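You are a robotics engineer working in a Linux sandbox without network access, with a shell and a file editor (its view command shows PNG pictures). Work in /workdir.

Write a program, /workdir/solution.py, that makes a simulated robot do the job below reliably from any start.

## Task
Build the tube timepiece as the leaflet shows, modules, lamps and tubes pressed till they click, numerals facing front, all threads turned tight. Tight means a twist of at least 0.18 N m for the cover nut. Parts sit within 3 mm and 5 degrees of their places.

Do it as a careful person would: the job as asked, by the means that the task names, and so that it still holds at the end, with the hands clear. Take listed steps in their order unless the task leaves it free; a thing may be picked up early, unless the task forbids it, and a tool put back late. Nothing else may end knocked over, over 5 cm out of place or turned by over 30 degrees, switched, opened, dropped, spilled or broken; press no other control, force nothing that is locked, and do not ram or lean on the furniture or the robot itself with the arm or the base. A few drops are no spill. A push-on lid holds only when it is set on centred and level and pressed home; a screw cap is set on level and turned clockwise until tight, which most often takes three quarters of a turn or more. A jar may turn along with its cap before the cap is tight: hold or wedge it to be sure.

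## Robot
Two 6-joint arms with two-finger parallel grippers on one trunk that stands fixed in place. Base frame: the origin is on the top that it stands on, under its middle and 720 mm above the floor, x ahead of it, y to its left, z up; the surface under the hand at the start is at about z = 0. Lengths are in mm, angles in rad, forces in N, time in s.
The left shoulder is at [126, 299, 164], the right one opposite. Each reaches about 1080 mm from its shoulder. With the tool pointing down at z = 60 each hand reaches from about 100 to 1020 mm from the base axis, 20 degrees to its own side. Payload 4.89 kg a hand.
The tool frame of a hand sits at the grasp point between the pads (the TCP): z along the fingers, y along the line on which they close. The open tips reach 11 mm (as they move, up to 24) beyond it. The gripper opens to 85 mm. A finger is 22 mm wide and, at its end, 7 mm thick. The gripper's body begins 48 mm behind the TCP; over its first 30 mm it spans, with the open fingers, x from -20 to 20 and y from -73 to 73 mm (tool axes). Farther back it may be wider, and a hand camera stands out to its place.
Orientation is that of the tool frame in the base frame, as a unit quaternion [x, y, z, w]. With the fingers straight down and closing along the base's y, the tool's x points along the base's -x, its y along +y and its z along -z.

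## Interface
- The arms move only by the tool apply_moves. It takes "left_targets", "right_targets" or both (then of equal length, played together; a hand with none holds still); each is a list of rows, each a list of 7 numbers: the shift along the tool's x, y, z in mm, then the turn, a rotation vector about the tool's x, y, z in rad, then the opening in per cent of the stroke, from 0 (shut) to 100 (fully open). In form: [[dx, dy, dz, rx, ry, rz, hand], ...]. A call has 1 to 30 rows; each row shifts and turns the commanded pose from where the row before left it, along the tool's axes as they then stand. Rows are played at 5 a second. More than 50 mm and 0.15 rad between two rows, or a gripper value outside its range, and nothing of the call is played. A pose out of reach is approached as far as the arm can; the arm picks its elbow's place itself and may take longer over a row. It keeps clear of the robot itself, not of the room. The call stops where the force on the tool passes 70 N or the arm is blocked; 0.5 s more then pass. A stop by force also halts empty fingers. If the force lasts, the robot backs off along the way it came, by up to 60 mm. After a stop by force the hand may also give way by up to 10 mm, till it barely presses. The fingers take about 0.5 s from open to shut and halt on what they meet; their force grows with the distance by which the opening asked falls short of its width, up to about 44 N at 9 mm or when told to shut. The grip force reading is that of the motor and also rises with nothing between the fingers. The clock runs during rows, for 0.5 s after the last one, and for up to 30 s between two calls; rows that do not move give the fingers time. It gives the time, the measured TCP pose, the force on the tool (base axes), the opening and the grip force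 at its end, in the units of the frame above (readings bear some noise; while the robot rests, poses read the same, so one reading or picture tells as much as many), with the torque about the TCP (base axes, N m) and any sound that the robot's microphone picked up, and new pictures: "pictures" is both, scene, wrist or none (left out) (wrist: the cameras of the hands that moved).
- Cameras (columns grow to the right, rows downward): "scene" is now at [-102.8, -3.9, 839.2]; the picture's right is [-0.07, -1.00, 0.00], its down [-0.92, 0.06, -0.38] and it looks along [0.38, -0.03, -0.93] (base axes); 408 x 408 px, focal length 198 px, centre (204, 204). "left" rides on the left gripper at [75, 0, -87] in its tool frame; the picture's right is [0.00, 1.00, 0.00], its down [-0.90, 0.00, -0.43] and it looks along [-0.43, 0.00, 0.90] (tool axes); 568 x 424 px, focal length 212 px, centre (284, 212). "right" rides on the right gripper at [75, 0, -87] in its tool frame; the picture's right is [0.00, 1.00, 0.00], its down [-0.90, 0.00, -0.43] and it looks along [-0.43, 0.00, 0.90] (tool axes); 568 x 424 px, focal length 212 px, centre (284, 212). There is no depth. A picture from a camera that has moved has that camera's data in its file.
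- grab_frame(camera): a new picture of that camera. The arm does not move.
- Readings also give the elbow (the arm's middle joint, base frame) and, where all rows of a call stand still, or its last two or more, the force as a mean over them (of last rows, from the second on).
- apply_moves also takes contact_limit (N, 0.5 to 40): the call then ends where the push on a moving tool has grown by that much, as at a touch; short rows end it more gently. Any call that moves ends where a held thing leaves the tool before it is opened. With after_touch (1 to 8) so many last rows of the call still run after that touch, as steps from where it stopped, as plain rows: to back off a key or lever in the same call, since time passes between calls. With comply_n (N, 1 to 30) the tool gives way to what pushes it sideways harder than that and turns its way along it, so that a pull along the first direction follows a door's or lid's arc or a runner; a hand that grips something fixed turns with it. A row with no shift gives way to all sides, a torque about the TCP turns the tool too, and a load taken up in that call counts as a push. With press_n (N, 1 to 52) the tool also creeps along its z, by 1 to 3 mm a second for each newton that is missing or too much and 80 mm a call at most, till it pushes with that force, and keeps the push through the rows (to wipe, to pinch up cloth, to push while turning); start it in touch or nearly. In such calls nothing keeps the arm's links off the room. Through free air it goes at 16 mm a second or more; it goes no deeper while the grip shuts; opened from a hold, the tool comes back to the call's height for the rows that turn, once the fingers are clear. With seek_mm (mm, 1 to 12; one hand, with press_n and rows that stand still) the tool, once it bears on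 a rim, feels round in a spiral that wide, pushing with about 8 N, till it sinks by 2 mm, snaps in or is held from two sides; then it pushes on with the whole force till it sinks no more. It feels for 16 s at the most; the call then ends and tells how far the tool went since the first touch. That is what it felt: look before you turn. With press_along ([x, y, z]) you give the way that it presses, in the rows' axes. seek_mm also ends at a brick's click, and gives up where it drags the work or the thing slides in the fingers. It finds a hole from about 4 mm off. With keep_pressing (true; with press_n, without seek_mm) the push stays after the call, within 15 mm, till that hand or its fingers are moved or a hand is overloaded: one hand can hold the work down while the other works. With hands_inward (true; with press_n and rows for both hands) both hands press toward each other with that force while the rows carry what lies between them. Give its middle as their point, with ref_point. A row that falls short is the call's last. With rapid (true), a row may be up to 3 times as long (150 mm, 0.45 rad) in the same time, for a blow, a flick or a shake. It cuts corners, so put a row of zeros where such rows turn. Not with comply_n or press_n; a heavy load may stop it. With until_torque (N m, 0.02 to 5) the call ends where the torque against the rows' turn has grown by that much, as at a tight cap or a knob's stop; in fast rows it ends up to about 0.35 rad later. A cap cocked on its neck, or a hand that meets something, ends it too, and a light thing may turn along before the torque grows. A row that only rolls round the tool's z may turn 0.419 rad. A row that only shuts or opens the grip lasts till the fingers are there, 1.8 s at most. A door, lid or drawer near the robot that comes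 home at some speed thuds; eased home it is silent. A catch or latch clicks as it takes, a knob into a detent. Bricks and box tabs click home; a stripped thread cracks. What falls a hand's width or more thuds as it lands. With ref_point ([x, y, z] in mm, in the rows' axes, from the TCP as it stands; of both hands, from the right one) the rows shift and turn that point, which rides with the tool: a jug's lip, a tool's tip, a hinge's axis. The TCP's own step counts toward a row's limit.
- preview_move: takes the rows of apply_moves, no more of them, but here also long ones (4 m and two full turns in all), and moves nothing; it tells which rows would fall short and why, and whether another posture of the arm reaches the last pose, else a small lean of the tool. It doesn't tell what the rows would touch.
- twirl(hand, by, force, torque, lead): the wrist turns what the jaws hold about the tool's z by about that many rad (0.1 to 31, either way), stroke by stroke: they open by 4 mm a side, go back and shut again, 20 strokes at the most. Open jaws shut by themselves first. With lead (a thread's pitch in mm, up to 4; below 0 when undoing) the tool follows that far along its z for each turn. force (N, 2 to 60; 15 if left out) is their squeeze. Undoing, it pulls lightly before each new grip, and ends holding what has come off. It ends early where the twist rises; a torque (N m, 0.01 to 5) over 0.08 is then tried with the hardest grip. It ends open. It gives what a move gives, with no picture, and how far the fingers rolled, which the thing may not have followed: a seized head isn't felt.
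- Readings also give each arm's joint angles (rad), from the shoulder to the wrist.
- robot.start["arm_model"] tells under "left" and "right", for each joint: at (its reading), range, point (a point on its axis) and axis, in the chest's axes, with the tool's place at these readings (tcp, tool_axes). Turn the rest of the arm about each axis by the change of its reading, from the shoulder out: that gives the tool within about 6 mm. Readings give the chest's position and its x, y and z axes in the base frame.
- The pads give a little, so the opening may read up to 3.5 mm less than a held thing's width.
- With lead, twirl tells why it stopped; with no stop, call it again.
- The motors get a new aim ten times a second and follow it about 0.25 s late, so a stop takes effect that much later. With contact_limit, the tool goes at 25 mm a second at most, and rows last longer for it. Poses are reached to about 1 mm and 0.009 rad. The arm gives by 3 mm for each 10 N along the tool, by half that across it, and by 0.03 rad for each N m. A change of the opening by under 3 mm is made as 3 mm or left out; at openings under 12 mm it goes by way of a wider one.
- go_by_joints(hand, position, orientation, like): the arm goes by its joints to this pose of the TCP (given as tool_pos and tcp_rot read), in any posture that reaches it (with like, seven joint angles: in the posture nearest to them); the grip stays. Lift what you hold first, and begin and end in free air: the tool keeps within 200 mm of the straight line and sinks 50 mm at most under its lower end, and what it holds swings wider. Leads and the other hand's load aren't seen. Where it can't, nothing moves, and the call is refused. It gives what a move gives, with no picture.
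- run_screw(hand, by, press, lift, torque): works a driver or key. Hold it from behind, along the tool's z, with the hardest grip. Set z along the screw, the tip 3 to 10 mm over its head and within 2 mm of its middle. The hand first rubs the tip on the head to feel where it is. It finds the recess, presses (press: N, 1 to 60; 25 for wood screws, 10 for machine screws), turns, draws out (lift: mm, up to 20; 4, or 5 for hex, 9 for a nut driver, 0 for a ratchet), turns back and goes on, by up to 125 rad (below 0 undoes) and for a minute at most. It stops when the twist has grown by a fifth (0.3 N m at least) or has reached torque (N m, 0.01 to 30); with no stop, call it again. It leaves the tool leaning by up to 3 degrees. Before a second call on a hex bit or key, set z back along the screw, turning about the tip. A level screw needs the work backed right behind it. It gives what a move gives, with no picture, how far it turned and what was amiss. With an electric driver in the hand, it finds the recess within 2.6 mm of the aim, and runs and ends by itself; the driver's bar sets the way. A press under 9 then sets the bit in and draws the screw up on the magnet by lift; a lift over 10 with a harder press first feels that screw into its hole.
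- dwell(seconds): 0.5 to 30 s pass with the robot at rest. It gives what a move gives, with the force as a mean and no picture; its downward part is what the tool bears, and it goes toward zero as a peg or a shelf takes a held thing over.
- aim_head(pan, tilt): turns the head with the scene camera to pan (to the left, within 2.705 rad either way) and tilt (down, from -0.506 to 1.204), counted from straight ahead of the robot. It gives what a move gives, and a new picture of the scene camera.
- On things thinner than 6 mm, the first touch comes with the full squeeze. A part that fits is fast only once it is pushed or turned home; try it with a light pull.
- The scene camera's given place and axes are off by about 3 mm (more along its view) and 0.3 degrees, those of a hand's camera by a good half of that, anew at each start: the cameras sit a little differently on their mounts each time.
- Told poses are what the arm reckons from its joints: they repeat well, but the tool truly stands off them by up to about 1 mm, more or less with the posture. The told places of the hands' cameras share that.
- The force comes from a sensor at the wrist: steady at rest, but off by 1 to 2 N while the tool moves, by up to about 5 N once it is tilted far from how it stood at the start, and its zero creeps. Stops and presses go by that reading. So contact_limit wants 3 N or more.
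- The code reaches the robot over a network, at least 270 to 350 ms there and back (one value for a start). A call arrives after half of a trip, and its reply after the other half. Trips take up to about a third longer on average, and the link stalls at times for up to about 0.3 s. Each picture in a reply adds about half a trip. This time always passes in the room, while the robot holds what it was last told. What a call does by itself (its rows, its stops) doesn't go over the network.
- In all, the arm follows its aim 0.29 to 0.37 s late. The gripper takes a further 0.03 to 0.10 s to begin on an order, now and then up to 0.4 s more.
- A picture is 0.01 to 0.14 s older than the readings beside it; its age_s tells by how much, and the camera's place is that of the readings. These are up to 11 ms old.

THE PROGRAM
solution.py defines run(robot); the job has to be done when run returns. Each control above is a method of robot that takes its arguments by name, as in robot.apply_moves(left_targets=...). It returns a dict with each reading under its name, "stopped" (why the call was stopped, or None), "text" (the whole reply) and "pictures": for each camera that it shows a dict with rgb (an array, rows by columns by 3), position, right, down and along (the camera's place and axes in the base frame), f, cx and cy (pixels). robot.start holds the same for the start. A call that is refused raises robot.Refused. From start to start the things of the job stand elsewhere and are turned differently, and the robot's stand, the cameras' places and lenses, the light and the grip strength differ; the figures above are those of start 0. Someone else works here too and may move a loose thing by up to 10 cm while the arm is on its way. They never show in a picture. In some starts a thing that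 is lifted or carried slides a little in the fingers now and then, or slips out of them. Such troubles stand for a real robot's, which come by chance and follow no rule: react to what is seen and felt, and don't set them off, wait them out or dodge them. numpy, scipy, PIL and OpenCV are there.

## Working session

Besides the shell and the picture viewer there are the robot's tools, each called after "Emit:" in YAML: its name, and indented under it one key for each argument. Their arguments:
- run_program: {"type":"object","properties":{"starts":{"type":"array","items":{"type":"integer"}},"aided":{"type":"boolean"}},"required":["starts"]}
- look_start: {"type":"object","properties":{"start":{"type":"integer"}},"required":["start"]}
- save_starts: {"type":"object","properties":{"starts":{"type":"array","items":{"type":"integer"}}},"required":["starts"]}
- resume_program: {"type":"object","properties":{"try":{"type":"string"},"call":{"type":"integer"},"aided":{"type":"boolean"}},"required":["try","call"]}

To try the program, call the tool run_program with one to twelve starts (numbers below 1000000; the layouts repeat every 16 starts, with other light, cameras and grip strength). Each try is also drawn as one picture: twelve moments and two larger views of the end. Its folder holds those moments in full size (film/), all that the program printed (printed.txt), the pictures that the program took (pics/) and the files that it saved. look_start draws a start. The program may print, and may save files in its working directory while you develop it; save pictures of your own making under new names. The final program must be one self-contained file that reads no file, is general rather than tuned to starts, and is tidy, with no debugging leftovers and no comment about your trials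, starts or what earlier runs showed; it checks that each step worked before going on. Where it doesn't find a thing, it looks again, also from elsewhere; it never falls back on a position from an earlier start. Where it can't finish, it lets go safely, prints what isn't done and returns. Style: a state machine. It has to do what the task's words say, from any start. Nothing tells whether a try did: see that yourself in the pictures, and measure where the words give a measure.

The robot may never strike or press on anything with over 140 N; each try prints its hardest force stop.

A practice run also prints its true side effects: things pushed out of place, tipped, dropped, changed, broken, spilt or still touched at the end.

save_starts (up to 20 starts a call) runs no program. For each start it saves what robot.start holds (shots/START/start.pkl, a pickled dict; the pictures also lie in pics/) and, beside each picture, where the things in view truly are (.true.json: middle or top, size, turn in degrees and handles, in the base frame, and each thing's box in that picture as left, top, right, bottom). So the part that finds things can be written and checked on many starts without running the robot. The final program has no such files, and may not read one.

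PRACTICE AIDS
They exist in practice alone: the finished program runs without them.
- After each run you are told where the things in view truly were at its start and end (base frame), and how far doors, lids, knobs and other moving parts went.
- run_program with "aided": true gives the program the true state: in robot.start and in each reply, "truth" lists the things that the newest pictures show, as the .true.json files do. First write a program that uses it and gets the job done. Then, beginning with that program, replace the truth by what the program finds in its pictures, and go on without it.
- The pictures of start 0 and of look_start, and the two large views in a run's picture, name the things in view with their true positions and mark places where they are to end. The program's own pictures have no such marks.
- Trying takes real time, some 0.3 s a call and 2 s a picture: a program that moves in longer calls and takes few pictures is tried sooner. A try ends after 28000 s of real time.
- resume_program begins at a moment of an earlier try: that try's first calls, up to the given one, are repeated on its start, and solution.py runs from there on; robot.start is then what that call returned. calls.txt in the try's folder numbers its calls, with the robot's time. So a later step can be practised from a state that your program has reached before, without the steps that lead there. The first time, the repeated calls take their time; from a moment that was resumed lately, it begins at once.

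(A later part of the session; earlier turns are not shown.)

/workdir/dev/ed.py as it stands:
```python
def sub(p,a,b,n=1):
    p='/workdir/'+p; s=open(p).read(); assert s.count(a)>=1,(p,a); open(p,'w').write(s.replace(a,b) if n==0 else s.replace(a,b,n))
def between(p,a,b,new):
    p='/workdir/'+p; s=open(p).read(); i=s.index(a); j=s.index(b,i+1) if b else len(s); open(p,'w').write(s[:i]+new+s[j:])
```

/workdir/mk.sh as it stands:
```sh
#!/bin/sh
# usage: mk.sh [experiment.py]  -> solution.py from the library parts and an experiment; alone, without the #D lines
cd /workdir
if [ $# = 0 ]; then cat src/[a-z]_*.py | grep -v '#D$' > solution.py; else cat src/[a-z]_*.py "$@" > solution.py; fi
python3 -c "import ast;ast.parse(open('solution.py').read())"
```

```bash
cd /workdir && cat src/k_build.py
```

```text
# ---------------------------------------------------------------- the state machine

PECKS = [np.zeros(3)] * 2 + [reach * carry(turn(Z, angle), X) for reach, step in ((0.9, 60), (1.8, 45))
                             for angle in range(0, 360, step)]
TIGHT, PATIENCE, OVER_WALL = 0.28, 330, 335


def aim_for(held, place, level=False):
    """The pose on the arm's grid that brings a held part to a place. A slight lean makes up for the grid."""
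    tool = place @ inverse(held)
    if level:
        turned = turn(Z, yaw_of(tool @ DOWN)) @ DOWN
        return on_grid(shifted(turned, place[:3, 3] - carry(turned, held[:3, 3])))
    point, lever = np.round(tool[:3, 3]), place[:3, 3] - tool[:3, 3]
    lean = np.cross(lever, (tool[:3, 3] - point) * (1, 1, 0)) / (lever @ lever)
    return pose(point, Rotation.from_rotvec(lean).as_matrix() @ tool[:3, :3])


class Builder:
    """Each state is a method that does one step and returns the next state.

    The part in work is the thing. It goes to a seat on the plinth or, where no hold brings it there, to a
    spare place in its holder or on the mat to be taken anew. It is engaged once it is in its socket.
    Each step, and each setback all the more, wears the patience down; each part that is seated restores it.
    """

    def __init__(self, robot):
        self.cell = Cell(robot)
        self.open = list(range(len(SEATS)))
        self.thing = self.grasp = self.host = self.taken = self.hint = None
        self.patience, self.pecks, self.setbacks, self.engaged, self.failed = PATIENCE, 0, 0, False, []

    @property
    def arm(self):
        return self.cell.arm

    @property
    def chart(self):
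        return self.cell.chart

    @property
    def kind(self):
        return SEATS[self.open[0]][0]

    @property
    def seat(self):
        """The number of the seat to which the part is going, or None if it goes to a spare place."""
        if self.host is not self.chart.plinth:
            return None
        return min(self.open, key=lambda seat: distance(SEATS[seat][1], self.grasp.seat))

    @property
    def place(self):
        """Where the part in hand is to go."""
        return self.host.frame @ self.grasp.seat if self.host else self.grasp.seat

    @property
    def height(self):
        """How far the part in hand is above its place."""
        return (self.arm.measured @ self.chart.held - self.place)[2, 3]

    def run(self):
        state = self.prepare
        while state and self.patience > 0:
            self.patience -= 1
            state = self.attempt(state, self.recover)
        for state in (self.carry_away, self.put_down, self.stand_up):
            self.attempt(state)
        if self.open:
            print('Not done:', ', '.join(SEATS[seat][0].name for seat in self.open))

    def attempt(self, state, otherwise=None):
        try:
            return state()
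        except (Trouble, self.cell.robot.Refused) as trouble:
            print(f'{state.__name__}: {trouble}')
            self.patience -= 20
            return otherwise

    # Finding the kit

    def prepare(self):
        """Stands both arms up, and finds the bench and the plinth with the scene camera."""
        cell = self.cell
        bench = find_mat([cell.overview(0.0)]) or find_mat([cell.overview(pan) for pan in (-0.6, 0.6)])
        if bench is None:
            raise Trouble('the mat does not show')
        cell.chart = Chart(bench)
        for hand in HANDS:
            cell.withdraw(hand, OVER_WALL + 80 * min(self.setbacks, 3))
            cell.park(hand)
        view = cell.overview(0.0)
        cell.chart.bench = bench = find_mat([view]) or bench
        view.balance(bench, [])
        cell.chart.things.append(find_slab([Search(view, bench, [])], PLINTH, bench))
        return self.survey

    def survey(self):
        """Calibrates both hand cameras on the plinth and charts the bench."""
        bench, shots = self.chart.bench, []
        for hand in ('left', 'right'):
            shots += self.cell.calibrate(hand)
            for y in bench.left - 110 - 260 * np.arange(4):
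                if (y > 0) == (hand == 'left'):
                    shots.append(self.cell.look_at((bench.far - 170, y, 0), WIDE, 10, hands=[hand]))
        views = [self.cell.view(shot) for shot in shots if shot]
        self.chart.revise(views)
        self.chart.things += self.chart.find_module_holder(views)
        self.chart.floor = 0
        return self.choose

    def choose(self):
        """Picks the next part in the leaflet's order."""
        if not self.open:
            return None
        loose = self.chart.loose(self.kind)
        if not loose:
            return self.search
        self.thing = min(loose, key=lambda thing: (thing.bottom < 20, thing.middle[0]))
        return self.locate

    def search(self):
        """Looks for a missing part: round where it was last seen, then all over the bench."""
        chart, bench, known, eyes = self.chart, self.chart.bench, self.chart.loose(self.kind), []
        hint = chart.plinth.middle if self.hint is None else self.hint
        spots = lattice((130, bench.far - 110), bench.left - 50 - 180 * np.arange(6), [0])
        for spot in [hint * (1, 1, 0)] * 2 + sorted(spots, key=lambda spot: np.linalg.norm(spot - hint)):
            shot = self.cell.look_at(spot, 240, 20, eyes)
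            if shot:
                eyes.append(shot.picture['position'])
                view = self.cell.view(shot)
                chart.revise([view])
                if self.kind is TUBE and len(chart.all_of(TUBE)) < KIT[TUBE]:
                    chart.things += chart.find([view], TUBE, spot)[:1]
                if any(thing not in known for thing in chart.loose(self.kind)):
                    return self.choose
        self.patience -= 70
        raise Trouble(f'no {self.kind.name} is to be seen')

    def locate(self):
        """Measures from two sides how the chosen part lies."""
        chart, thing, views = self.chart, self.thing, []
        self.hint = thing.middle
        if thing.kind is TUBE and lean_of(thing.frame) < 5:
            return self.read_tube if thing.bottom < 20 else self.plan
        for _ in range(2):
            shot = self.cell.look_at(thing.middle, NEAR, 28, [view.eye for view in views])
            views += [self.cell.view(shot)] if shot else []
        if not views:
            raise Trouble(f'no view of the {thing.kind.name}')
        chart.things.remove(thing)
        found = chart.find(views, thing.kind, thing.middle, 40)
        again = chart.judge(views, thing, free=lean_of(thing.frame) > 5)
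        print('      again %.2f'%again.merit)  #D
        if not found and again.merit > 0.65:
            found = [again]
        if found:
            self.thing = min(found, key=lambda other: np.linalg.norm(other.middle - thing.middle))
            if thing.kind in MODULES:
                free = chart.judge(views, self.thing, free=True)
                print('      level %.2f free %.2f lean %.0f'%(self.thing.merit,free.merit,lean_of(free.frame)))  #D
                if free.merit > self.thing.merit + 0.05 or lean_of(self.thing.frame) > 5:
                    self.thing = free
            chart.note(self.thing)
        elif again.merit > FAINT:
            self.failed.append(thing.frame)
            if self.stubborn:
                chart.note(thing)
                return self.plan_rough
        chart.revise(views)
        return self.plan if self.thing in chart.things else self.choose

    def read_tube(self):
        """Measures where the chosen tube stands and which way its numeral faces."""
        chart, tube = self.chart, self.thing
        tube.frame = upright(*tube.frame[:2, 3], SUNK, yaw_of(tube.frame))
        for side in yaw_of(tube.frame) - 90 + np.array([0, 50, -50, 110, -110, 180]):
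            shot = self.cell.look_at(carry(tube.frame, 11 * Z), NEAR, 42, side=side)
            if shot:
                view = self.cell.view(shot)
                chart.revise([view])
                if tube not in chart.things:
                    return self.choose
                tube.frame = chart.judge([view], tube).frame
                frame = read_mark(view, tube.frame, solids_of(chart.apart_from(tube), glass=True))
                if frame is not None:
                    tube.frame = frame
                    return self.plan
        return self.plan_turn

    # Taking a part

    def open_seats(self):
        """The plinth, and the poses in which the chosen part may sit on it, each with a cost."""
        kind, plinth = self.thing.kind, self.chart.plinth
        step = 360 if kind is TUBE else kind.period or 15
        return plinth, [(0, frame) for seat in self.open if SEATS[seat][0] is kind
                        for frame in turned(plinth.frame @ SEATS[seat][1], step)]

    def spare_places(self):
        """Where else the chosen part can stand, and on what: in its holder if it has pins, else on the mat.

        It may be let go from a little higher. One that lies on its back may be turned only so far that it topples.
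        The cover may also go back on its rest.
        """
        thing, kind, holders = self.thing, self.thing.kind, self.chart.all_of(TUBE_HOLDER)
        if holders and kind in (LAMP, TUBE):
            return holders[0], [(12 * drop, frame) for drop in (0, 2.5) for slot in self.chart.free_slots(kind, thing)
                                for frame in turned(shifted(slot, drop * Z), 15)]
        spots, lean = turned(pose(self.free_spot()), 30), lean_of(thing.frame)
        tips = [tip for tip, least in ((35, 90), (65, 120), (113, 168)) if lean > least and kind is not COVER]
        places = [(30 + 2 * abs(tip) + 6 * drop, shifted(spot @ kind.lying(tip), drop * Z))
                  for tip in (0, *tips, *np.negative(tips)) for drop in (0, 4, 7.5) for spot in spots]
        rests = [shifted(rest.frame, REST_TOP * Z) for rest in self.chart.all_of(COVER_REST) if kind is COVER]
        return None, [(0, frame) for rest in rests for frame in turned(rest, 180)] + self.roomy(places)

    def roomy(self, places):
        """Those places at which the chosen part keeps clear of other things, the dearer the less it does."""
        clutter = Clutter(solids_of(self.chart.apart_from(self.thing), glass=True))
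        bodies = [carry(frame, self.thing.kind.points) for _, frame in places]
        rooms = [min(clutter.distances(body).min(), self.chart.bench.clearance(body)) for body in bodies]
        return [(cost + 3 * max(25 - room, 0), frame) for (cost, frame), room in zip(places, rooms) if room > 3]

    def better_lies(self):
        """Poses on a free spot in which the chosen part lies as it does now, best such that it can be stood up."""
        thing, (_, places) = self.thing, self.spare_places()
        lie = shifted(thing.frame, 2 * Z - np.append(thing.middle[:2], thing.bottom))
        frames = [spot @ lie for spot in turned(pose(self.free_spot()), 45)]
        planners = self.planners()
        grasps = [best_grasp(planners, Thing(thing.kind, frame), places, None, self.arm.hand) for frame in frames]
        return None, self.roomy([(grasp.cost if grasp else 300, frame) for grasp, frame in zip(grasps, frames)])

    def slides(self):
        """Poses to which the cover can be slid without reaching into anything, the roomier the cheaper."""
        thing, clutter = self.thing, Clutter(solids_of(self.chart.apart_from(self.thing), glass=True))
        body, options = carry(thing.frame, COVER.points), []
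        for step in lattice(range(-40, 41, 10), range(-40, 41, 10), [0]):
            rooms = np.array([clutter.distances(body + share * step) for share in (0, 1 / 3, 2 / 3, 1)])
            if step @ step > 400 and self.chart.bench.clearance(body + step) > 5:
                cramp = np.maximum(30 - rooms[-1], 0).mean() + 3 * (min(rooms[0].min(), 1) - min(rooms.min(), 1))
                options.append((20 * cramp + np.linalg.norm(step) / 2, shifted(thing.frame, step)))
        return None, options

    @property
    def stubborn(self):
        """Whether two tries at the chosen part have failed where it lies, outside of its holder."""
        thing = self.thing
        in_holder = thing.kind in SLOTS and lean_of(thing.frame) < 5 and abs(thing.frame[2, 3] - SUNK) < 1.5
        return not in_holder and sum(np.linalg.norm(miss[:2, 3] - thing.middle[:2]) < 40 for miss in self.failed) > 1

    def planners(self):
        return {hand: self.cell.planner(hand, self.thing) for hand in HANDS}

    def choose_grasp(self, host, seats, ways=holds):
        """Takes on the best way to bring the chosen part to one of the seats. Returns whether there is one."""
        grasp = best_grasp(self.planners(), self.thing, seats, self.plinth_if(host), self.arm.hand, self.failed, ways)
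        if grasp:
            self.grasp = grasp
            self.head_for(host, grasp.seat)
        return bool(grasp)

    def plinth_if(self, host):
        return host.frame if host is self.chart.plinth else None

    def head_for(self, host, seat):
        self.host, self.grasp.seat = host, inverse(host.frame) @ seat if host else seat

    def plan(self):
        """Chooses the hand, the hold and the seat."""
        thing, (plinth, seats) = self.thing, self.open_seats()
        nearest = min(seats, key=lambda seat: distance(seat[1], thing.frame) + angle_between(seat[1], thing.frame) / 99)
        self.engaged = bool(lean_of(thing.frame) < 10
                            and np.all(np.abs(nearest[1] - thing.frame)[:3, 3] < (2.2, 2.2, thing.kind.entry)))
        if self.stubborn and not self.engaged:
            return self.plan_rough
        unread = thing.kind is TUBE and lean_of(thing.frame) > 5
        if not unread and self.choose_grasp(plinth, [nearest] if self.engaged else seats):
            return self.fetch
        self.engaged = False
        return self.plan_detour

    def plan_detour(self):
        """Chooses how to set a part down elsewhere, when no hold brings it to its seat."""
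        (plinth, seats), (host, places) = self.open_seats(), self.spare_places()
        onward = list(leading_on(self.planners(), self.thing.kind, places, seats, plinth.frame))
        if self.choose_grasp(host, onward) or self.choose_grasp(host, places) or self.choose_grasp(*self.better_lies()):
            return self.fetch
        return self.plan_rough

    def plan_rough(self):
        """Chooses how to catch a part that lies awkwardly and move it to a free spot, or how to slide the cover."""
        places, ways = (self.slides, touches) if self.thing.kind is COVER else (self.better_lies, rough_holds)
        if not self.choose_grasp(*places(), ways):
            raise Trouble(f'no way to take the {self.thing.kind.name}')
        return self.fetch

    def plan_turn(self):
        """Chooses how to turn a tube round in its holder, so that its hidden mark comes to light."""
        holder, places = self.spare_places()
        places = [(cost, frame) for cost, frame in places if angle_between(frame, self.thing.frame) > 115]
< truncated lines 303-380 >
...1, 0, 1)) @ grasp.held
        if self.engaged:
            return self.screw if thing.kind is NUT else self.press_home
        start = arm.aim
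        loose, clear = (backed(start, rise, True) if grasp.slanted else shifted(start, rise * Z) for rise in (9, HOVER))
        stuck = arm.feel(loose, 12, 3)
        print('      weight %.1f'%(unloaded-arm.force[2]))  #D
        if stuck or unloaded - arm.force[2] > 3.5:
            arm.feel(start, 12)
            self.let_go()
            raise Trouble(f'the {thing.kind.name} does not come free')
        arm.line(clear)
        self.failed.pop()
        return self.bring

    # Setting it in

    def look_past_load(self, from_afar=False):
        """Measures the part in hand, and the plinth or holder that is to take it, in one picture."""
        chart, thing, view = self.chart, self.thing, self.cell.view(self.cell.shoot())
        tool = self.arm.measured
        pivot = pose(carry(tool @ self.taken, self.grasp.pinch.point), tool[:3, :3])
        thing.frame, share = find_held(view, thing.kind, tool @ self.taken, pivot, from_afar)
        overlap = Search(view, chart.bench, []).overlap(thing.kind, thing.frame)
        print('      load %.2f %.2f'%(share,overlap),(inverse(tool)@thing.frame-self.taken)[:3,3],np.degrees(Rotation.from_matrix((inverse(tool)@thing.frame@inverse(self.taken))[:3,:3]).as_rotvec()).round(1),'gap',self.arm.gap)  #D
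        if max(share, overlap) < 0.25:
            raise Trouble(f'the {thing.kind.name} does not show in the fingers')
        chart.held = inverse(tool) @ thing.frame
        self.taken = chart.held if from_afar else self.taken
        if from_afar or self.seat is not None:
            chart.measure(self.host, view)

    def over(self, height, offset=0.0):
        """The hand's pose that holds the part so high over its place."""
        level = self.thing.kind is NUT and self.seat is not None
        return aim_for(self.chart.held, shifted(self.place, height * Z + offset), level)

    def bring(self):
        """Carries the part over its place."""
        try:
            self.cell.go(self.arm.hand, self.over(HOVER), self.over(0))
        except Blocked:
            self.patience -= 4
            return self.plan_anew
        if not self.host:
            return self.set_down
        self.look_past_load(from_afar=True)
        if self.host.touched:
            return self.review
        return self.align if distance(self.over(HOVER), self.arm.aim) < 6 else self.bring

    def set_down(self):
        """Lowers the part till it stands on the spare spot."""
        if not self.arm.feel(self.over(8), 5, 4):
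            self.arm.feel(shifted(self.arm.aim, -16 * Z))
        return self.release

    def align(self):
        """Holds the part just over its socket, and corrects the hand until one picture shows the two in line.

        After a miss it aims a little to the side. A nut is first aimed beside its stud, to learn the stud's height.
        """
        arm, kind = self.arm, self.thing.kind
        offsets = [4 * arm.aim[:3, 1]] * (kind is NUT) + PECKS
        if self.pecks >= len(offsets):
            raise Trouble(f'the {kind.name} does not go in')
        offset, ends = offsets[self.pecks], np.outer((1, -1), X) * (kind.radius - 10) * (kind.period > 0)
        for attempt in range(4):
            tool = self.over(kind.entry + 5, offset)
            if attempt and np.allclose(tool, arm.aim, atol=0.004):
                break
            if arm.feel(tool, 6, 8):
                raise Trouble(f'the {kind.name} met something above its seat')
            arm.settle(tool)
            self.look_past_load()
            miss = np.abs(carry(arm.measured @ self.chart.held, ends) - carry(self.place, ends) - offset)[:, :2].max()
            print('      miss %.2f'%miss,self.chart.plinth.frame[:3,3],'%.2f'%yaw_of(self.chart.plinth.frame))  #D
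            if miss > 6 or self.host.touched:
                return self.bring
            if miss < 0.4 + 0.1 * attempt + 0.6 * (kind is COVER or kind is NUT and not self.pecks):
                break
        return self.set_in

    def set_in(self):
        """Lowers the part till it touches and tries whether it is in. The socket's rim tells its true height."""
        arm, chart, kind = self.arm, self.chart, self.thing.kind
        arm.heard, above, self.host.touched = [], arm.aim, True
        arm.feel(shifted(arm.aim, -(self.height + 1.5) * Z))
        touch, inside, in_earnest = self.height, kind.entry - 1.3 if kind is NUT else 3.5, self.pecks or kind is not NUT
        if in_earnest and touch > 3.5:
            arm.press(17 if kind in MODULES else 6)
            if kind in MODULES and 0.4 < touch - self.height < 1.2:
                arm.press(25)
        if kind is TUBE and self.seat is not None and self.height > inside:
            self.find_keyway()
        height = self.height
        print('      peck',self.pecks,'touch %.1f height %.1f'%(touch,self.height),arm.force,arm.heard,(arm.measured@self.chart.held-self.place)[:2,3])  #D
        sunk = kind is not NUT and height < touch - (0.9 if kind in MODULES else 3)
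        self.engaged = bool(in_earnest and (sunk or height < inside))
        if not self.engaged:
            arm.ease()
            self.engaged = arm.feel(above, 3.5) and kind in MODULES
        if self.engaged and self.seat is None:
            return self.release
        if self.engaged:
            return {NUT: self.screw, TUBE: self.face_front}.get(kind, self.press_home)
        if self.seat is not None:
            rise = np.clip(kind.entry - (touch if kind in MODULES else height), -2.5, 2.5) * above[2, :3]
            self.taken, chart.held = shifted(self.taken, rise), shifted(chart.held, rise)
        self.pecks += 1
        return self.align if self.pecks % 4 else self.bring

    def turn_under_push(self, degrees, step, **options):
        """Turns the hand counterclockwise while it pushes lightly. Returns whether the twist stopped it."""
        arm, count = self.arm, max(1, round(abs(degrees) / step))
        return arm.push([spun(arm.aim, degrees * row / count) for row in range(1, count + 1)], 4, **options)

    def find_keyway(self):
        """Turns the tube to and fro till its key drops in."""
        for degrees in (SWEEP, -2 * SWEEP):
            self.turn_under_push(degrees, 3, until_torque=0.08)
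            if self.height < 3.5:
                return

    def press_home(self):
        """Presses the part down; one that snaps in, ever harder till it clicks."""
        arm, kind = self.arm, self.thing.kind
        for force in (18, 25, 32, 39, 46) if kind in SNAPPING else (6, 6, 9, 12):
            if kind not in SNAPPING and self.height > 2:
                arm.feel(shifted(arm.aim, -(self.height + 1.5) * Z))
            arm.press(force)
            print('      press',force,'height %.1f'%self.height,arm.force,arm.heard)  #D
            if arm.clicked if kind in SNAPPING else self.height < 2:
                arm.ease()
                return self.release
        arm.ease()
        if kind in MODULES:
            return self.press_board
        raise Trouble(f'the {kind.name} does not go home')

    def press_board(self):
        """Loosens the hold on a module that sticks half way, and presses on its board with the fingertips."""
        arm = self.arm
        arm.grip(self.grasp.pinch.width + 3)
        for force in (10, 20, 30, 40, 50):
            arm.press(force)
            print('      board',force,'height %.1f'%self.height,arm.force,arm.heard)  #D
            if arm.clicked:
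                break
        arm.ease()
        if not arm.clicked:
            raise Trouble(f'the {self.thing.kind.name} does not click')
        return self.release

    def face_front(self):
        """Feels for both ends of the tube's play in its keyway and leaves it midway."""
        arm, ends = self.arm, []
        arm.ease()
        start = arm.aim
        for sign in (1, -1):
            arm.play(straight(arm.aim, spun(start, sign * 30), 5, 1.2), until_torque=0.06)
            ends.append(wrap(yaw_of(arm.measured @ inverse(start))))
        print('      ends',np.round(ends,1),arm.heard)  #D
        arm.follow(straight(arm.aim, spun(start, np.mean(ends) if 19 < ends[0] - ends[1] < 32 else 0), 5, 3))
        arm.settle(arm.aim)
        return self.press_home

    def screw(self):
        """Turns the nut down, stroke by stroke, till it is tight."""
        arm, chart = self.arm, self.chart
        chart.plinth.touched = True
        start, depth, opening = on_grid(arm.aim), self.grasp.held[2, 3], self.grasp.pinch.release
        span = max(stroke(self.cell.planner(arm.hand), start, opening), 2 * STROKE)
        for _ in range(3300 // span + 2):
            if self.turn_under_push(-span, 15, until_torque=0.1):
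                for _ in range(12):
                    print('      twist %.2f'%arm.twist,'height %.1f'%self.height)  #D
                    if arm.twist > TIGHT:
                        if self.height > 3.5:
                            raise Trouble('the nut jams before it is down')
                        return self.release
                    self.turn_under_push(-4, 2)
            print('      stroke',span,'height %.1f'%self.height,arm.force,arm.twist)  #D
            level = (arm.measured @ chart.held)[2, 3]
            arm.grip(opening)
            back = wrap(yaw_of(start @ inverse(arm.aim)) - 170) + 170
            arm.play([spun(arm.aim, back * share) for share in np.linspace(0, 1, int(back / 22) + 2)[1:]])
            arm.settle(pose((*start[:2, 3], round(level + depth)), start[:3, :3]))
            chart.held = shifted(chart.held, ((arm.measured @ chart.held)[2, 3] - level) * Z)
            if abs(arm.grip(0) - self.grasp.pinch.width) > 2.5:
                raise Trouble('the nut came off its stud')
        raise Trouble('the nut does not get tight')

    def release(self):
        """Opens the fingers and draws them off the part."""
        thing = self.thing
        thing.frame, thing.seated = self.place, self.seat is not None
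        self.let_go()
        if thing.seated:
            return self.check
        self.patience, self.failed = self.patience - 20, []
        return self.locate

    def let_go(self):
        arm = self.arm
        self.chart.load, self.engaged = None, False
        arm.grip(self.grasp.pinch.release)
        arm.line(on_grid(backed(arm.aim, HOVER)))
        arm.settle(arm.aim)

    def check(self):
        """Makes sure that the part has stayed on its seat: by its click if it has one, else by pictures."""
        thing = self.thing
        if not (self.arm.clicked if thing.kind in SNAPPING else self.shows_seated()):
            thing.seated = False
            raise Trouble(f'the {thing.kind.name} is not on its seat')
        self.open.remove(self.seat)
        self.patience, self.failed, self.cell.shunned = PATIENCE, [], []
        return self.choose

    def shows_seated(self):
        """Whether a look from the plinth's front or back shows the part just where it belongs."""
        chart, thing, plinth = self.chart, self.thing, self.chart.plinth
        for side in (-90, 90):
            shot = self.cell.look_at((2 * thing.middle + plinth.middle) / 3, NEAR, 32, side=yaw_of(plinth.frame) + side)
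            if shot:
                view = self.cell.view(shot)
                chart.measure(plinth, view, afresh=True)
                solids = solids_of(chart.apart_from(thing))
                _, share = fit([view], thing.kind, thing.frame, (0.7, 0.7, 0.3, 0, 0, 0.3), solids)
                print('      check %.2f'%share,'z %.1f'%(home_in([view], thing.kind, thing.frame, (.2, .2, 3, 0, 0, 0.2), solids)[0]-thing.frame)[2,3])  #D
                if share > (0.55 if thing.kind is COVER else SURE):
                    return True
        return False

    # Ending, well or not

    def recover(self):
        """Gets the hand clear and takes the work up again where it can."""
        arm, chart = self.arm, self.chart
        self.cell.shunned, self.setbacks = [], self.setbacks + 1
        if chart is None or chart.floor:
            return self.prepare
        if chart.load and arm.gap < self.grasp.pinch.width - 4:
            self.forget_load()
        if chart.load and self.engaged:
            return self.back_out
        if not chart.load and arm.opening == 0:
            arm.grip(self.grasp.opening)
        if arm.aim[2, 3] < 130:
            arm.feel(on_grid(shifted(arm.aim, 45 * Z)), 10, 4)
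        arm.settle(on_grid(arm.aim))
        return self.lay_aside if chart.load and self.setbacks > 3 else self.review

    def forget_load(self):
        """Takes the part off the chart, to be looked for round where the hand has lost it."""
        self.hint = (self.arm.measured @ self.chart.held)[:3, 3]
        self.chart.things.remove(self.thing)
        self.chart.load, self.engaged = None, False

    def review(self):
        """Looks at the plinth, or the holder that is being worked on, to learn whether it has been pushed."""
        chart = self.chart
        self.cell.measure_afresh(self.host if chart.load and self.host else chart.plinth)
        if chart.load:
            return self.plan_anew if self.setbacks > 1 and self.seat is not None else self.bring
        return self.choose if self.thing in chart.things else self.search

    def lay_aside(self):
        """Puts a part that sits badly in the fingers down on the mat, to find and take it anew."""
        self.carry_away()
        self.hint = (self.arm.measured @ self.chart.held)[:3, 3]
        self.put_down()
        self.chart.things.remove(self.thing)
        return self.search

    def back_out(self):
        """Draws a part that would not go home out of its socket. If it sticks, it is left there and taken anew."""
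        arm, thing = self.arm, self.thing
        arm.ease()
        start, height = arm.aim, np.clip(self.height, 0, thing.kind.entry - 1)
        if arm.opening == 0 and not arm.feel(shifted(start, (thing.kind.entry + 5 - self.height) * Z), 3.5):
            self.engaged, self.pecks = False, self.pecks + 1
            return self.align
        arm.feel(start)
        self.let_go()
        self.cell.measure_afresh(self.host)
        thing.frame = shifted(self.place, height * Z)
        return self.plan

    def carry_away(self):
        """Takes a part that is still in hand over a free spot."""
        arm, chart = self.arm, self.chart
        if chart and chart.load and not self.engaged:
            self.cell.go(arm.hand, shifted(arm.aim, self.free_spot() + HOVER * Z - (arm.aim @ chart.held)[:3, 3]))

    def put_down(self):
        if self.chart and self.chart.load:
            self.arm.feel(shifted(self.arm.aim, -self.arm.aim[2, 3] * Z), 4, 4)
            self.let_go()

    def stand_up(self):
        if self.chart:
            self.cell.park(self.arm.hand)


def run(robot):
    Builder(robot).run()
```

```bash
cd /workdir && ./mk.sh && awk 'length>120' solution.py | wc -l && wc -l solution.py && grep -n "open(\|pickle\|truth\|#D\|print(" solution.py && sed -n 1,170p solution.py
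```

```text
0
2441 solution.py
1569:                    print(f'the {thing.kind.name} is no longer where it was')
1723:                print(f'{trouble}; trying another place to look from')
1840:            print('Not done:', ', '.join(SEATS[seat][0].name for seat in self.open))
1846:            print(f'{state.__name__}: {trouble}')
"""Builds the tube timepiece: modules, spacers, cover, nuts, lamps and tubes, in the leaflet's order.

Lengths are in mm. A pose is a 4 x 4 matrix in the base frame. One arm works at a time while the
other stands upright. Every part is measured with the hand camera before it is taken, measured again
in the hand against the plinth, set in by touch, and checked before the next one is begun.
"""
import itertools
import re
from collections import Counter
from dataclasses import dataclass, replace
from functools import cached_property

import cv2
import numpy as np
from scipy import ndimage
from scipy.spatial.transform import Rotation

HANDS = ('right', 'left')
X, Y, Z = np.eye(3)


# ---------------------------------------------------------------- poses

def pose(position=(0, 0, 0), rotation=np.eye(3)):
    result = np.eye(4)
    result[:3, :3], result[:3, 3] = rotation, position
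    return result


def turn(axis, degrees):
    return pose(rotation=Rotation.from_rotvec(np.multiply(axis, np.radians(degrees))).as_matrix())


def upright(x, y, z=0.0, yaw=0.0):
    return pose((x, y, z)) @ turn(Z, yaw)


def shifted(frame, offset):
    return pose(offset) @ frame


def inverse(frame):
    return np.linalg.inv(frame)


def carry(frame, points):
    return np.asarray(points, float) @ frame[:3, :3].T + frame[:3, 3]


def yaw_of(frame):
    return np.degrees(np.arctan2(frame[1, 0] - frame[0, 1], frame[0, 0] + frame[1, 1]))


def lean_of(frame):
    return np.degrees(np.arccos(np.clip(frame[2, 2], -1, 1)))


def wrap(degrees, period=360):
    return (degrees + period / 2) % period - period / 2


def angle_between(a, b):
    return np.degrees(np.arccos(np.clip((np.trace(a[:3, :3].T @ b[:3, :3]) - 1) / 2, -1, 1)))


def distance(a, b):
    return np.linalg.norm(a[:3, 3] - b[:3, 3])


def straight(start, goal, step, degrees=8.0):
    count = max(1, int(np.ceil(distance(start, goal) / step)), int(np.ceil(angle_between(start, goal) / degrees)))
    spin = Rotation.from_matrix(goal[:3, :3] @ start[:3, :3].T).as_rotvec()
    return [pose(start[:3, 3] + s * (goal[:3, 3] - start[:3, 3]),
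                 Rotation.from_rotvec(s * spin).as_matrix() @ start[:3, :3]) for s in np.arange(1, count + 1) / count]


DOWN = turn(Y, 180)


# ---------------------------------------------------------------- the arms' geometry

SHOULDER = np.array([60.0, -420.0, 164.0])
CAMERA = np.array([75.0, 0.0, -87.0])
MIRROR = {'right': np.diag([1.0, 1, 1, 1]), 'left': np.diag([1.0, -1, 1, 1])}
JOINT_LOW = np.array([-2.9, -1.55, 0.25, -1.05, 0.3, -3.0])
JOINT_HIGH = np.array([2.9, 1.85, 2.76, 4.6, 2.84, 3.0])
PARKED = np.array([1.57, 0.0, 0.6, 3.5, 1.57, 0.0])
LINKS = {'foot': (75, 2), 'column': (60, 3), 'shoulder': (60, 3), 'upper': (50, 10), 'elbow': (55, 3),
         'fore': (38, 11), 'wrist1': (40, 4), 'wrist2': (40, 4), 'gripper': (40, 6), 'knuckles': (23, 5),
         'pads': (11, 3), 'camera': (20, 2)}
LINK_OF = np.repeat(np.arange(len(LINKS)), [count for _, count in LINKS.values()])
RADII = np.array([radius for radius, _ in LINKS.values()], float)[LINK_OF]
WIDER = RADII + np.array([0, 0, 6, 12, 18, 0, 0, 0, 0, 0, 0, 0])[LINK_OF]
ALONG = np.concatenate([np.linspace(0, 1, count) for _, count in LINKS.values()])[:, None]
MAY_MEET = np.array([5, 5, 5, 6, 8, 8, 99, 99, 99, 99, 99, 99])[LINK_OF][:, None] <= LINK_OF
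MAST = np.vstack([[[0, 0, 0, 45], [0, 0, 40, 45], [-110, 0, 840, 70]],
                  np.linspace([-50, 0, 90, 20], [-130, 0, 800, 20], 24)])


def forward(hand, q):
    """The tool's pose, and spheres that fill the arm, at the six joint angles q."""
    ahead = np.array([np.cos(q[0]), np.sin(q[0]), 0])
    side = np.array([-ahead[1], ahead[0], 0])
    pitch = q[1] + q[2] - q[3] + np.pi / 2
    upper, fore, wrist, level = (np.sin(a) * ahead + np.cos(a) * Z
                                 for a in (q[1], q[1] + q[2], pitch, pitch + np.pi / 2))
    shoulder = SHOULDER + 138 * side
    elbow = shoulder + 425 * upper - 131 * side
    first = elbow + 392 * fore
    second = first + 127 * side
    third = second + 100 * wrist
    z = level * np.sin(q[4]) + side * np.cos(q[4])
    x = (side * np.sin(q[4]) - level * np.cos(q[4])) * np.sin(q[5]) - wrist * np.cos(q[5])
    y = (side * np.sin(q[4]) - level * np.cos(q[4])) * np.cos(q[5]) + wrist * np.sin(q[5])
    tcp = third + 242 * z
    ends = np.array([
        (SHOULDER - 164 * Z, SHOULDER - 100 * Z), (SHOULDER - 100 * Z, SHOULDER + 20 * Z),
        (shoulder - 100 * side, shoulder + 20 * side), (shoulder, shoulder + 400 * upper),
        (elbow + 20 * side, elbow + 140 * side), (elbow, first), (first - 20 * side, second),
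        (second - 20 * wrist, third), (third - 20 * z, tcp - 85 * z),
        (tcp - 50 * (z + y), tcp - 50 * (z - y)), (tcp + 10 * z - 18 * y, tcp + 10 * z + 18 * y),
        (tcp + 80 * x - 100 * z - 10 * y, tcp + 80 * x - 100 * z + 10 * y)])[LINK_OF]
    mirror = MIRROR[hand]
    spheres = (ends[:, 0] + ALONG * (ends[:, 1] - ends[:, 0])) @ mirror[:3, :3]
    return mirror @ pose(tcp, np.column_stack([x, y, z])) @ mirror, spheres


def joints_for(hand, tool, slack=0.0):
    """The joint angles of the elbow-up posture for this tool pose, or None if it is out of range."""
    tool = MIRROR[hand] @ tool @ MIRROR[hand]
    x, z = tool[:3, 0], tool[:3, 2]
    third = tool[:3, 3] - 242 * z - SHOULDER
    radius = np.hypot(third[0], third[1])
    if radius < 150:
        return None
    heading = wrap(np.arctan2(third[1], third[0]) - np.arcsin(134 / radius), 2 * np.pi)
    ahead = np.array([np.cos(heading), np.sin(heading), 0])
    side = np.array([-ahead[1], ahead[0], 0])
    swing = np.arccos(np.clip(z @ side, -1, 1))
    pitch = np.arctan2(z @ ahead, z[2]) - np.pi / 2
    wrist = np.sin(pitch) * ahead + np.cos(pitch) * Z
    level = np.cos(pitch) * ahead - np.sin(pitch) * Z
    first = third - 100 * wrist
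    cosine = ((first @ ahead) ** 2 + first[2] ** 2 - 425 ** 2 - 392 ** 2) / (2 * 425 * 392)
    if abs(cosine) > 1:
        return None
    bend = np.arccos(cosine)
    lift = np.arctan2(first @ ahead, first[2]) - np.arctan2(392 * np.sin(bend), 425 + 392 * cosine)
    roll = np.arctan2(x @ (side * np.sin(swing) - level * np.cos(swing)), -x @ wrist)
    q = np.array([heading, lift, bend, (lift + bend + np.pi / 2 - pitch + 1.3) % (2 * np.pi) - 1.3, swing, roll])
    return q if np.all((q >= JOINT_LOW - slack) & (q <= JOINT_HIGH + slack)) else None


def gaps(a, b):
    return np.sqrt(np.maximum((a * a).sum(1)[:, None] + (b * b).sum(1) - 2 * a @ b.T, 0))


def self_clearance(spheres, others):
    """How much room an arm has beyond what the robot keeps from itself."""
    return min((gaps(spheres, spheres) - WIDER[:, None] - RADII)[MAY_MEET].min() - 30,
               (gaps(spheres, others) - RADII[:, None] - RADII).min() - 35,
               (gaps(spheres, MAST[:, :3]) - WIDER[:, None] - MAST[:, 3]).min() - 26)


def tip_reach(opening):
    """How far the fingertips stand beyond the tool's origin at this opening."""
    return np.sqrt(57.5 ** 2 - (opening / 2 - 5.5) ** 2) - 33


def lattice(*axes):
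```

```bash
cd /workdir && sed -n 298,384p src/k_build.py
```

```text
    def plan_turn(self):
        """Chooses how to turn a tube round in its holder, so that its hidden mark comes to light."""
        holder, places = self.spare_places()
        places = [(cost, frame) for cost, frame in places if angle_between(frame, self.thing.frame) > 115]
        if not self.choose_grasp(holder, places):
            raise Trouble('no way to turn the tube round')
        return self.fetch

    def plan_anew(self):
        """Chooses another place for the part in hand. After two setbacks with this hold, it is a spare place."""
        planner, pinch = self.cell.planner(self.arm.hand), self.grasp.pinch
        for host, seats in [self.open_seats(), self.spare_places()][self.seat is None or self.setbacks > 1:]:
            _, seat = best_seat(planner, self.thing.kind, pinch, self.chart.held, seats, self.plinth_if(host))
            if seat is not None:
                self.head_for(host, seat)
                self.pecks = 0
                return self.bring
        raise Trouble(f'no place for the {self.thing.kind.name}')

    def free_spot(self):
        """A free spot on the bench near the chosen part that both hands can reach."""
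        thing, bench = self.thing, self.chart.bench
        spots = lattice(np.arange(160, bench.far - 70, 15), np.arange(bench.left - MAT_LENGTH, bench.left, 15), [0])
        room = Clutter(solids_of(self.chart.apart_from(thing))).distances(spots + 10 * Z)
        from_arms = np.hypot(spots[:, 0] - SHOULDER[0], np.abs(spots[:, 1]) + SHOULDER[1])
        ease = np.minimum(room, thing.kind.radius + 50) + np.minimum(from_arms, 300)
        ease -= np.maximum(np.abs(spots[:, 1]) - 280, 0)
        return spots[np.argmin(np.linalg.norm(spots - thing.middle, axis=1) - 20 * ease)]

    def fetch(self):
        """Goes over the part, makes sure that the robot accepts the whole way, and looks once more."""
        cell, thing, grasp = self.cell, self.thing, self.grasp
        tool, final = thing.frame @ inverse(grasp.held), self.place @ inverse(grasp.held)
        turns = [] if self.seat is None else working_turns(cell.planner(grasp.hand, thing), thing.kind, final,
                                                           grasp.pinch.release)
        cell.arms[grasp.hand].opening = grasp.opening
        try:
            cell.go(grasp.hand, *[backed(tool, length, grasp.slanted) for length in (HOVER, HOVER / 2, 0)])
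            cell.way(self.arm, [shifted(final, HOVER * Z), final, *[spun(final, angle) for angle in turns]],
                     carry(grasp.held, thing.kind.points), thing)
        except Blocked:
            self.patience -= 4
            return self.plan_rough if grasp.pinch.rough else self.plan_detour if self.seat is None else self.plan
        self.failed.append(tool)
        if not grasp.pinch.rough:
            seen = self.chart.judge([cell.view(cell.shoot())], thing)
            print('      hover',seen.merit,(seen.frame-thing.frame)[:3,3],angle_between(seen.frame,thing.frame))  #D
            if seen.merit < 0.4:
                self.chart.things.remove(thing)
                raise Trouble(f'the {thing.kind.name} is not as it was')
            thing.frame = seen.frame
        return self.take if grasp.pinch.width else self.slide

    def slide(self):
        """Presses lightly on the cover and draws it into the open."""
        arm, grasp = self.arm, self.grasp
        tool = self.thing.frame @ inverse(grasp.held)
        arm.line(on_grid(shifted(tool, 15 * Z)))
        arm.feel(shifted(tool, -12 * Z))
        arm.push(straight(arm.aim, shifted(arm.aim, (self.place - self.thing.frame)[:3, 3]), 2.5), 5)
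        print('      slid',(self.place - self.thing.frame)[:3, 3],arm.force,arm.measured[:3,3])  #D
        arm.ease()
        return self.release

    def take(self):
        """Closes the fingers on the part and lifts it, unless it sits in its socket already."""
        arm, thing, grasp = self.arm, self.thing, self.grasp
        tool = thing.frame @ inverse(grasp.held)
        arm.line(on_grid(backed(tool, 24, grasp.slanted)))
        arm.settle(arm.aim)
        unloaded = arm.force[2]
        if arm.feel(on_grid(tool), 6, 4):
            if not grasp.pinch.rough:
                raise Trouble(f'the fingers met something on their way to the {thing.kind.name}')
            arm.play([shifted(arm.measured, 3 * Z)])
        arm.grip(0)
        if grasp.pinch.rough:
            grasp.pinch.width = max(arm.gap, 5)
        if abs(arm.gap - grasp.pinch.width) > 2.5:
            raise Trouble(f'the fingers did not close on the {thing.kind.name}')
        self.chart.load, self.pecks, self.setbacks, arm.heard = thing, 0, 0, []
        self.chart.held = self.taken = pose(carry(inverse(arm.measured), tool[:3, 3]) * (1, 0, 1)) @ grasp.held
        if self.engaged:
            return self.screw if thing.kind is NUT else self.press_home
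        start = arm.aim
        loose, clear = (backed(start, rise, True) if grasp.slanted else shifted(start, rise * Z) for rise in (9, HOVER))
```

```bash
cd /workdir && python3 - <<'E'
exec(open('/workdir/dev/ed.py').read())
sub('src/k_build.py',"except (Trouble, self.cell.robot.Refused) as trouble:","except (Trouble, ValueError, self.cell.robot.Refused) as trouble:")
E
./mk.sh && mkdir -p bak/c17 && cp src/* bak/c17/ && grep -n "except" solution.py && sed -n 1290,1400p solution.py | head -5
```

```text
529:        except self.robot.Refused:
538:        except self.robot.Refused:
1658:            except Blocked:
1722:            except Trouble as trouble:
1845:        except (Trouble, ValueError, self.cell.robot.Refused) as trouble:
2105:        except Blocked:
2183:        except Blocked:
    """The ways in which the fingers can close on a thing as it lies: cost, pinch and its pose in the tool's frame."""
    ground = thing.bottom if lean_of(thing.frame) > 5 and thing.bottom < 8 else 0
    lowest, (depth, side) = ground + (-0.2 if thing.kind is COVER else 1.3), BITES.T
    for pinch, flip, lean in itertools.product(thing.kind.pinches, (90, 270), LEANS):
        square = pose(pinch.point) @ turn(Z, pinch.azimuth) @ turn(Y, -pinch.elevation) @ turn(Z, flip) @ DOWN
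```

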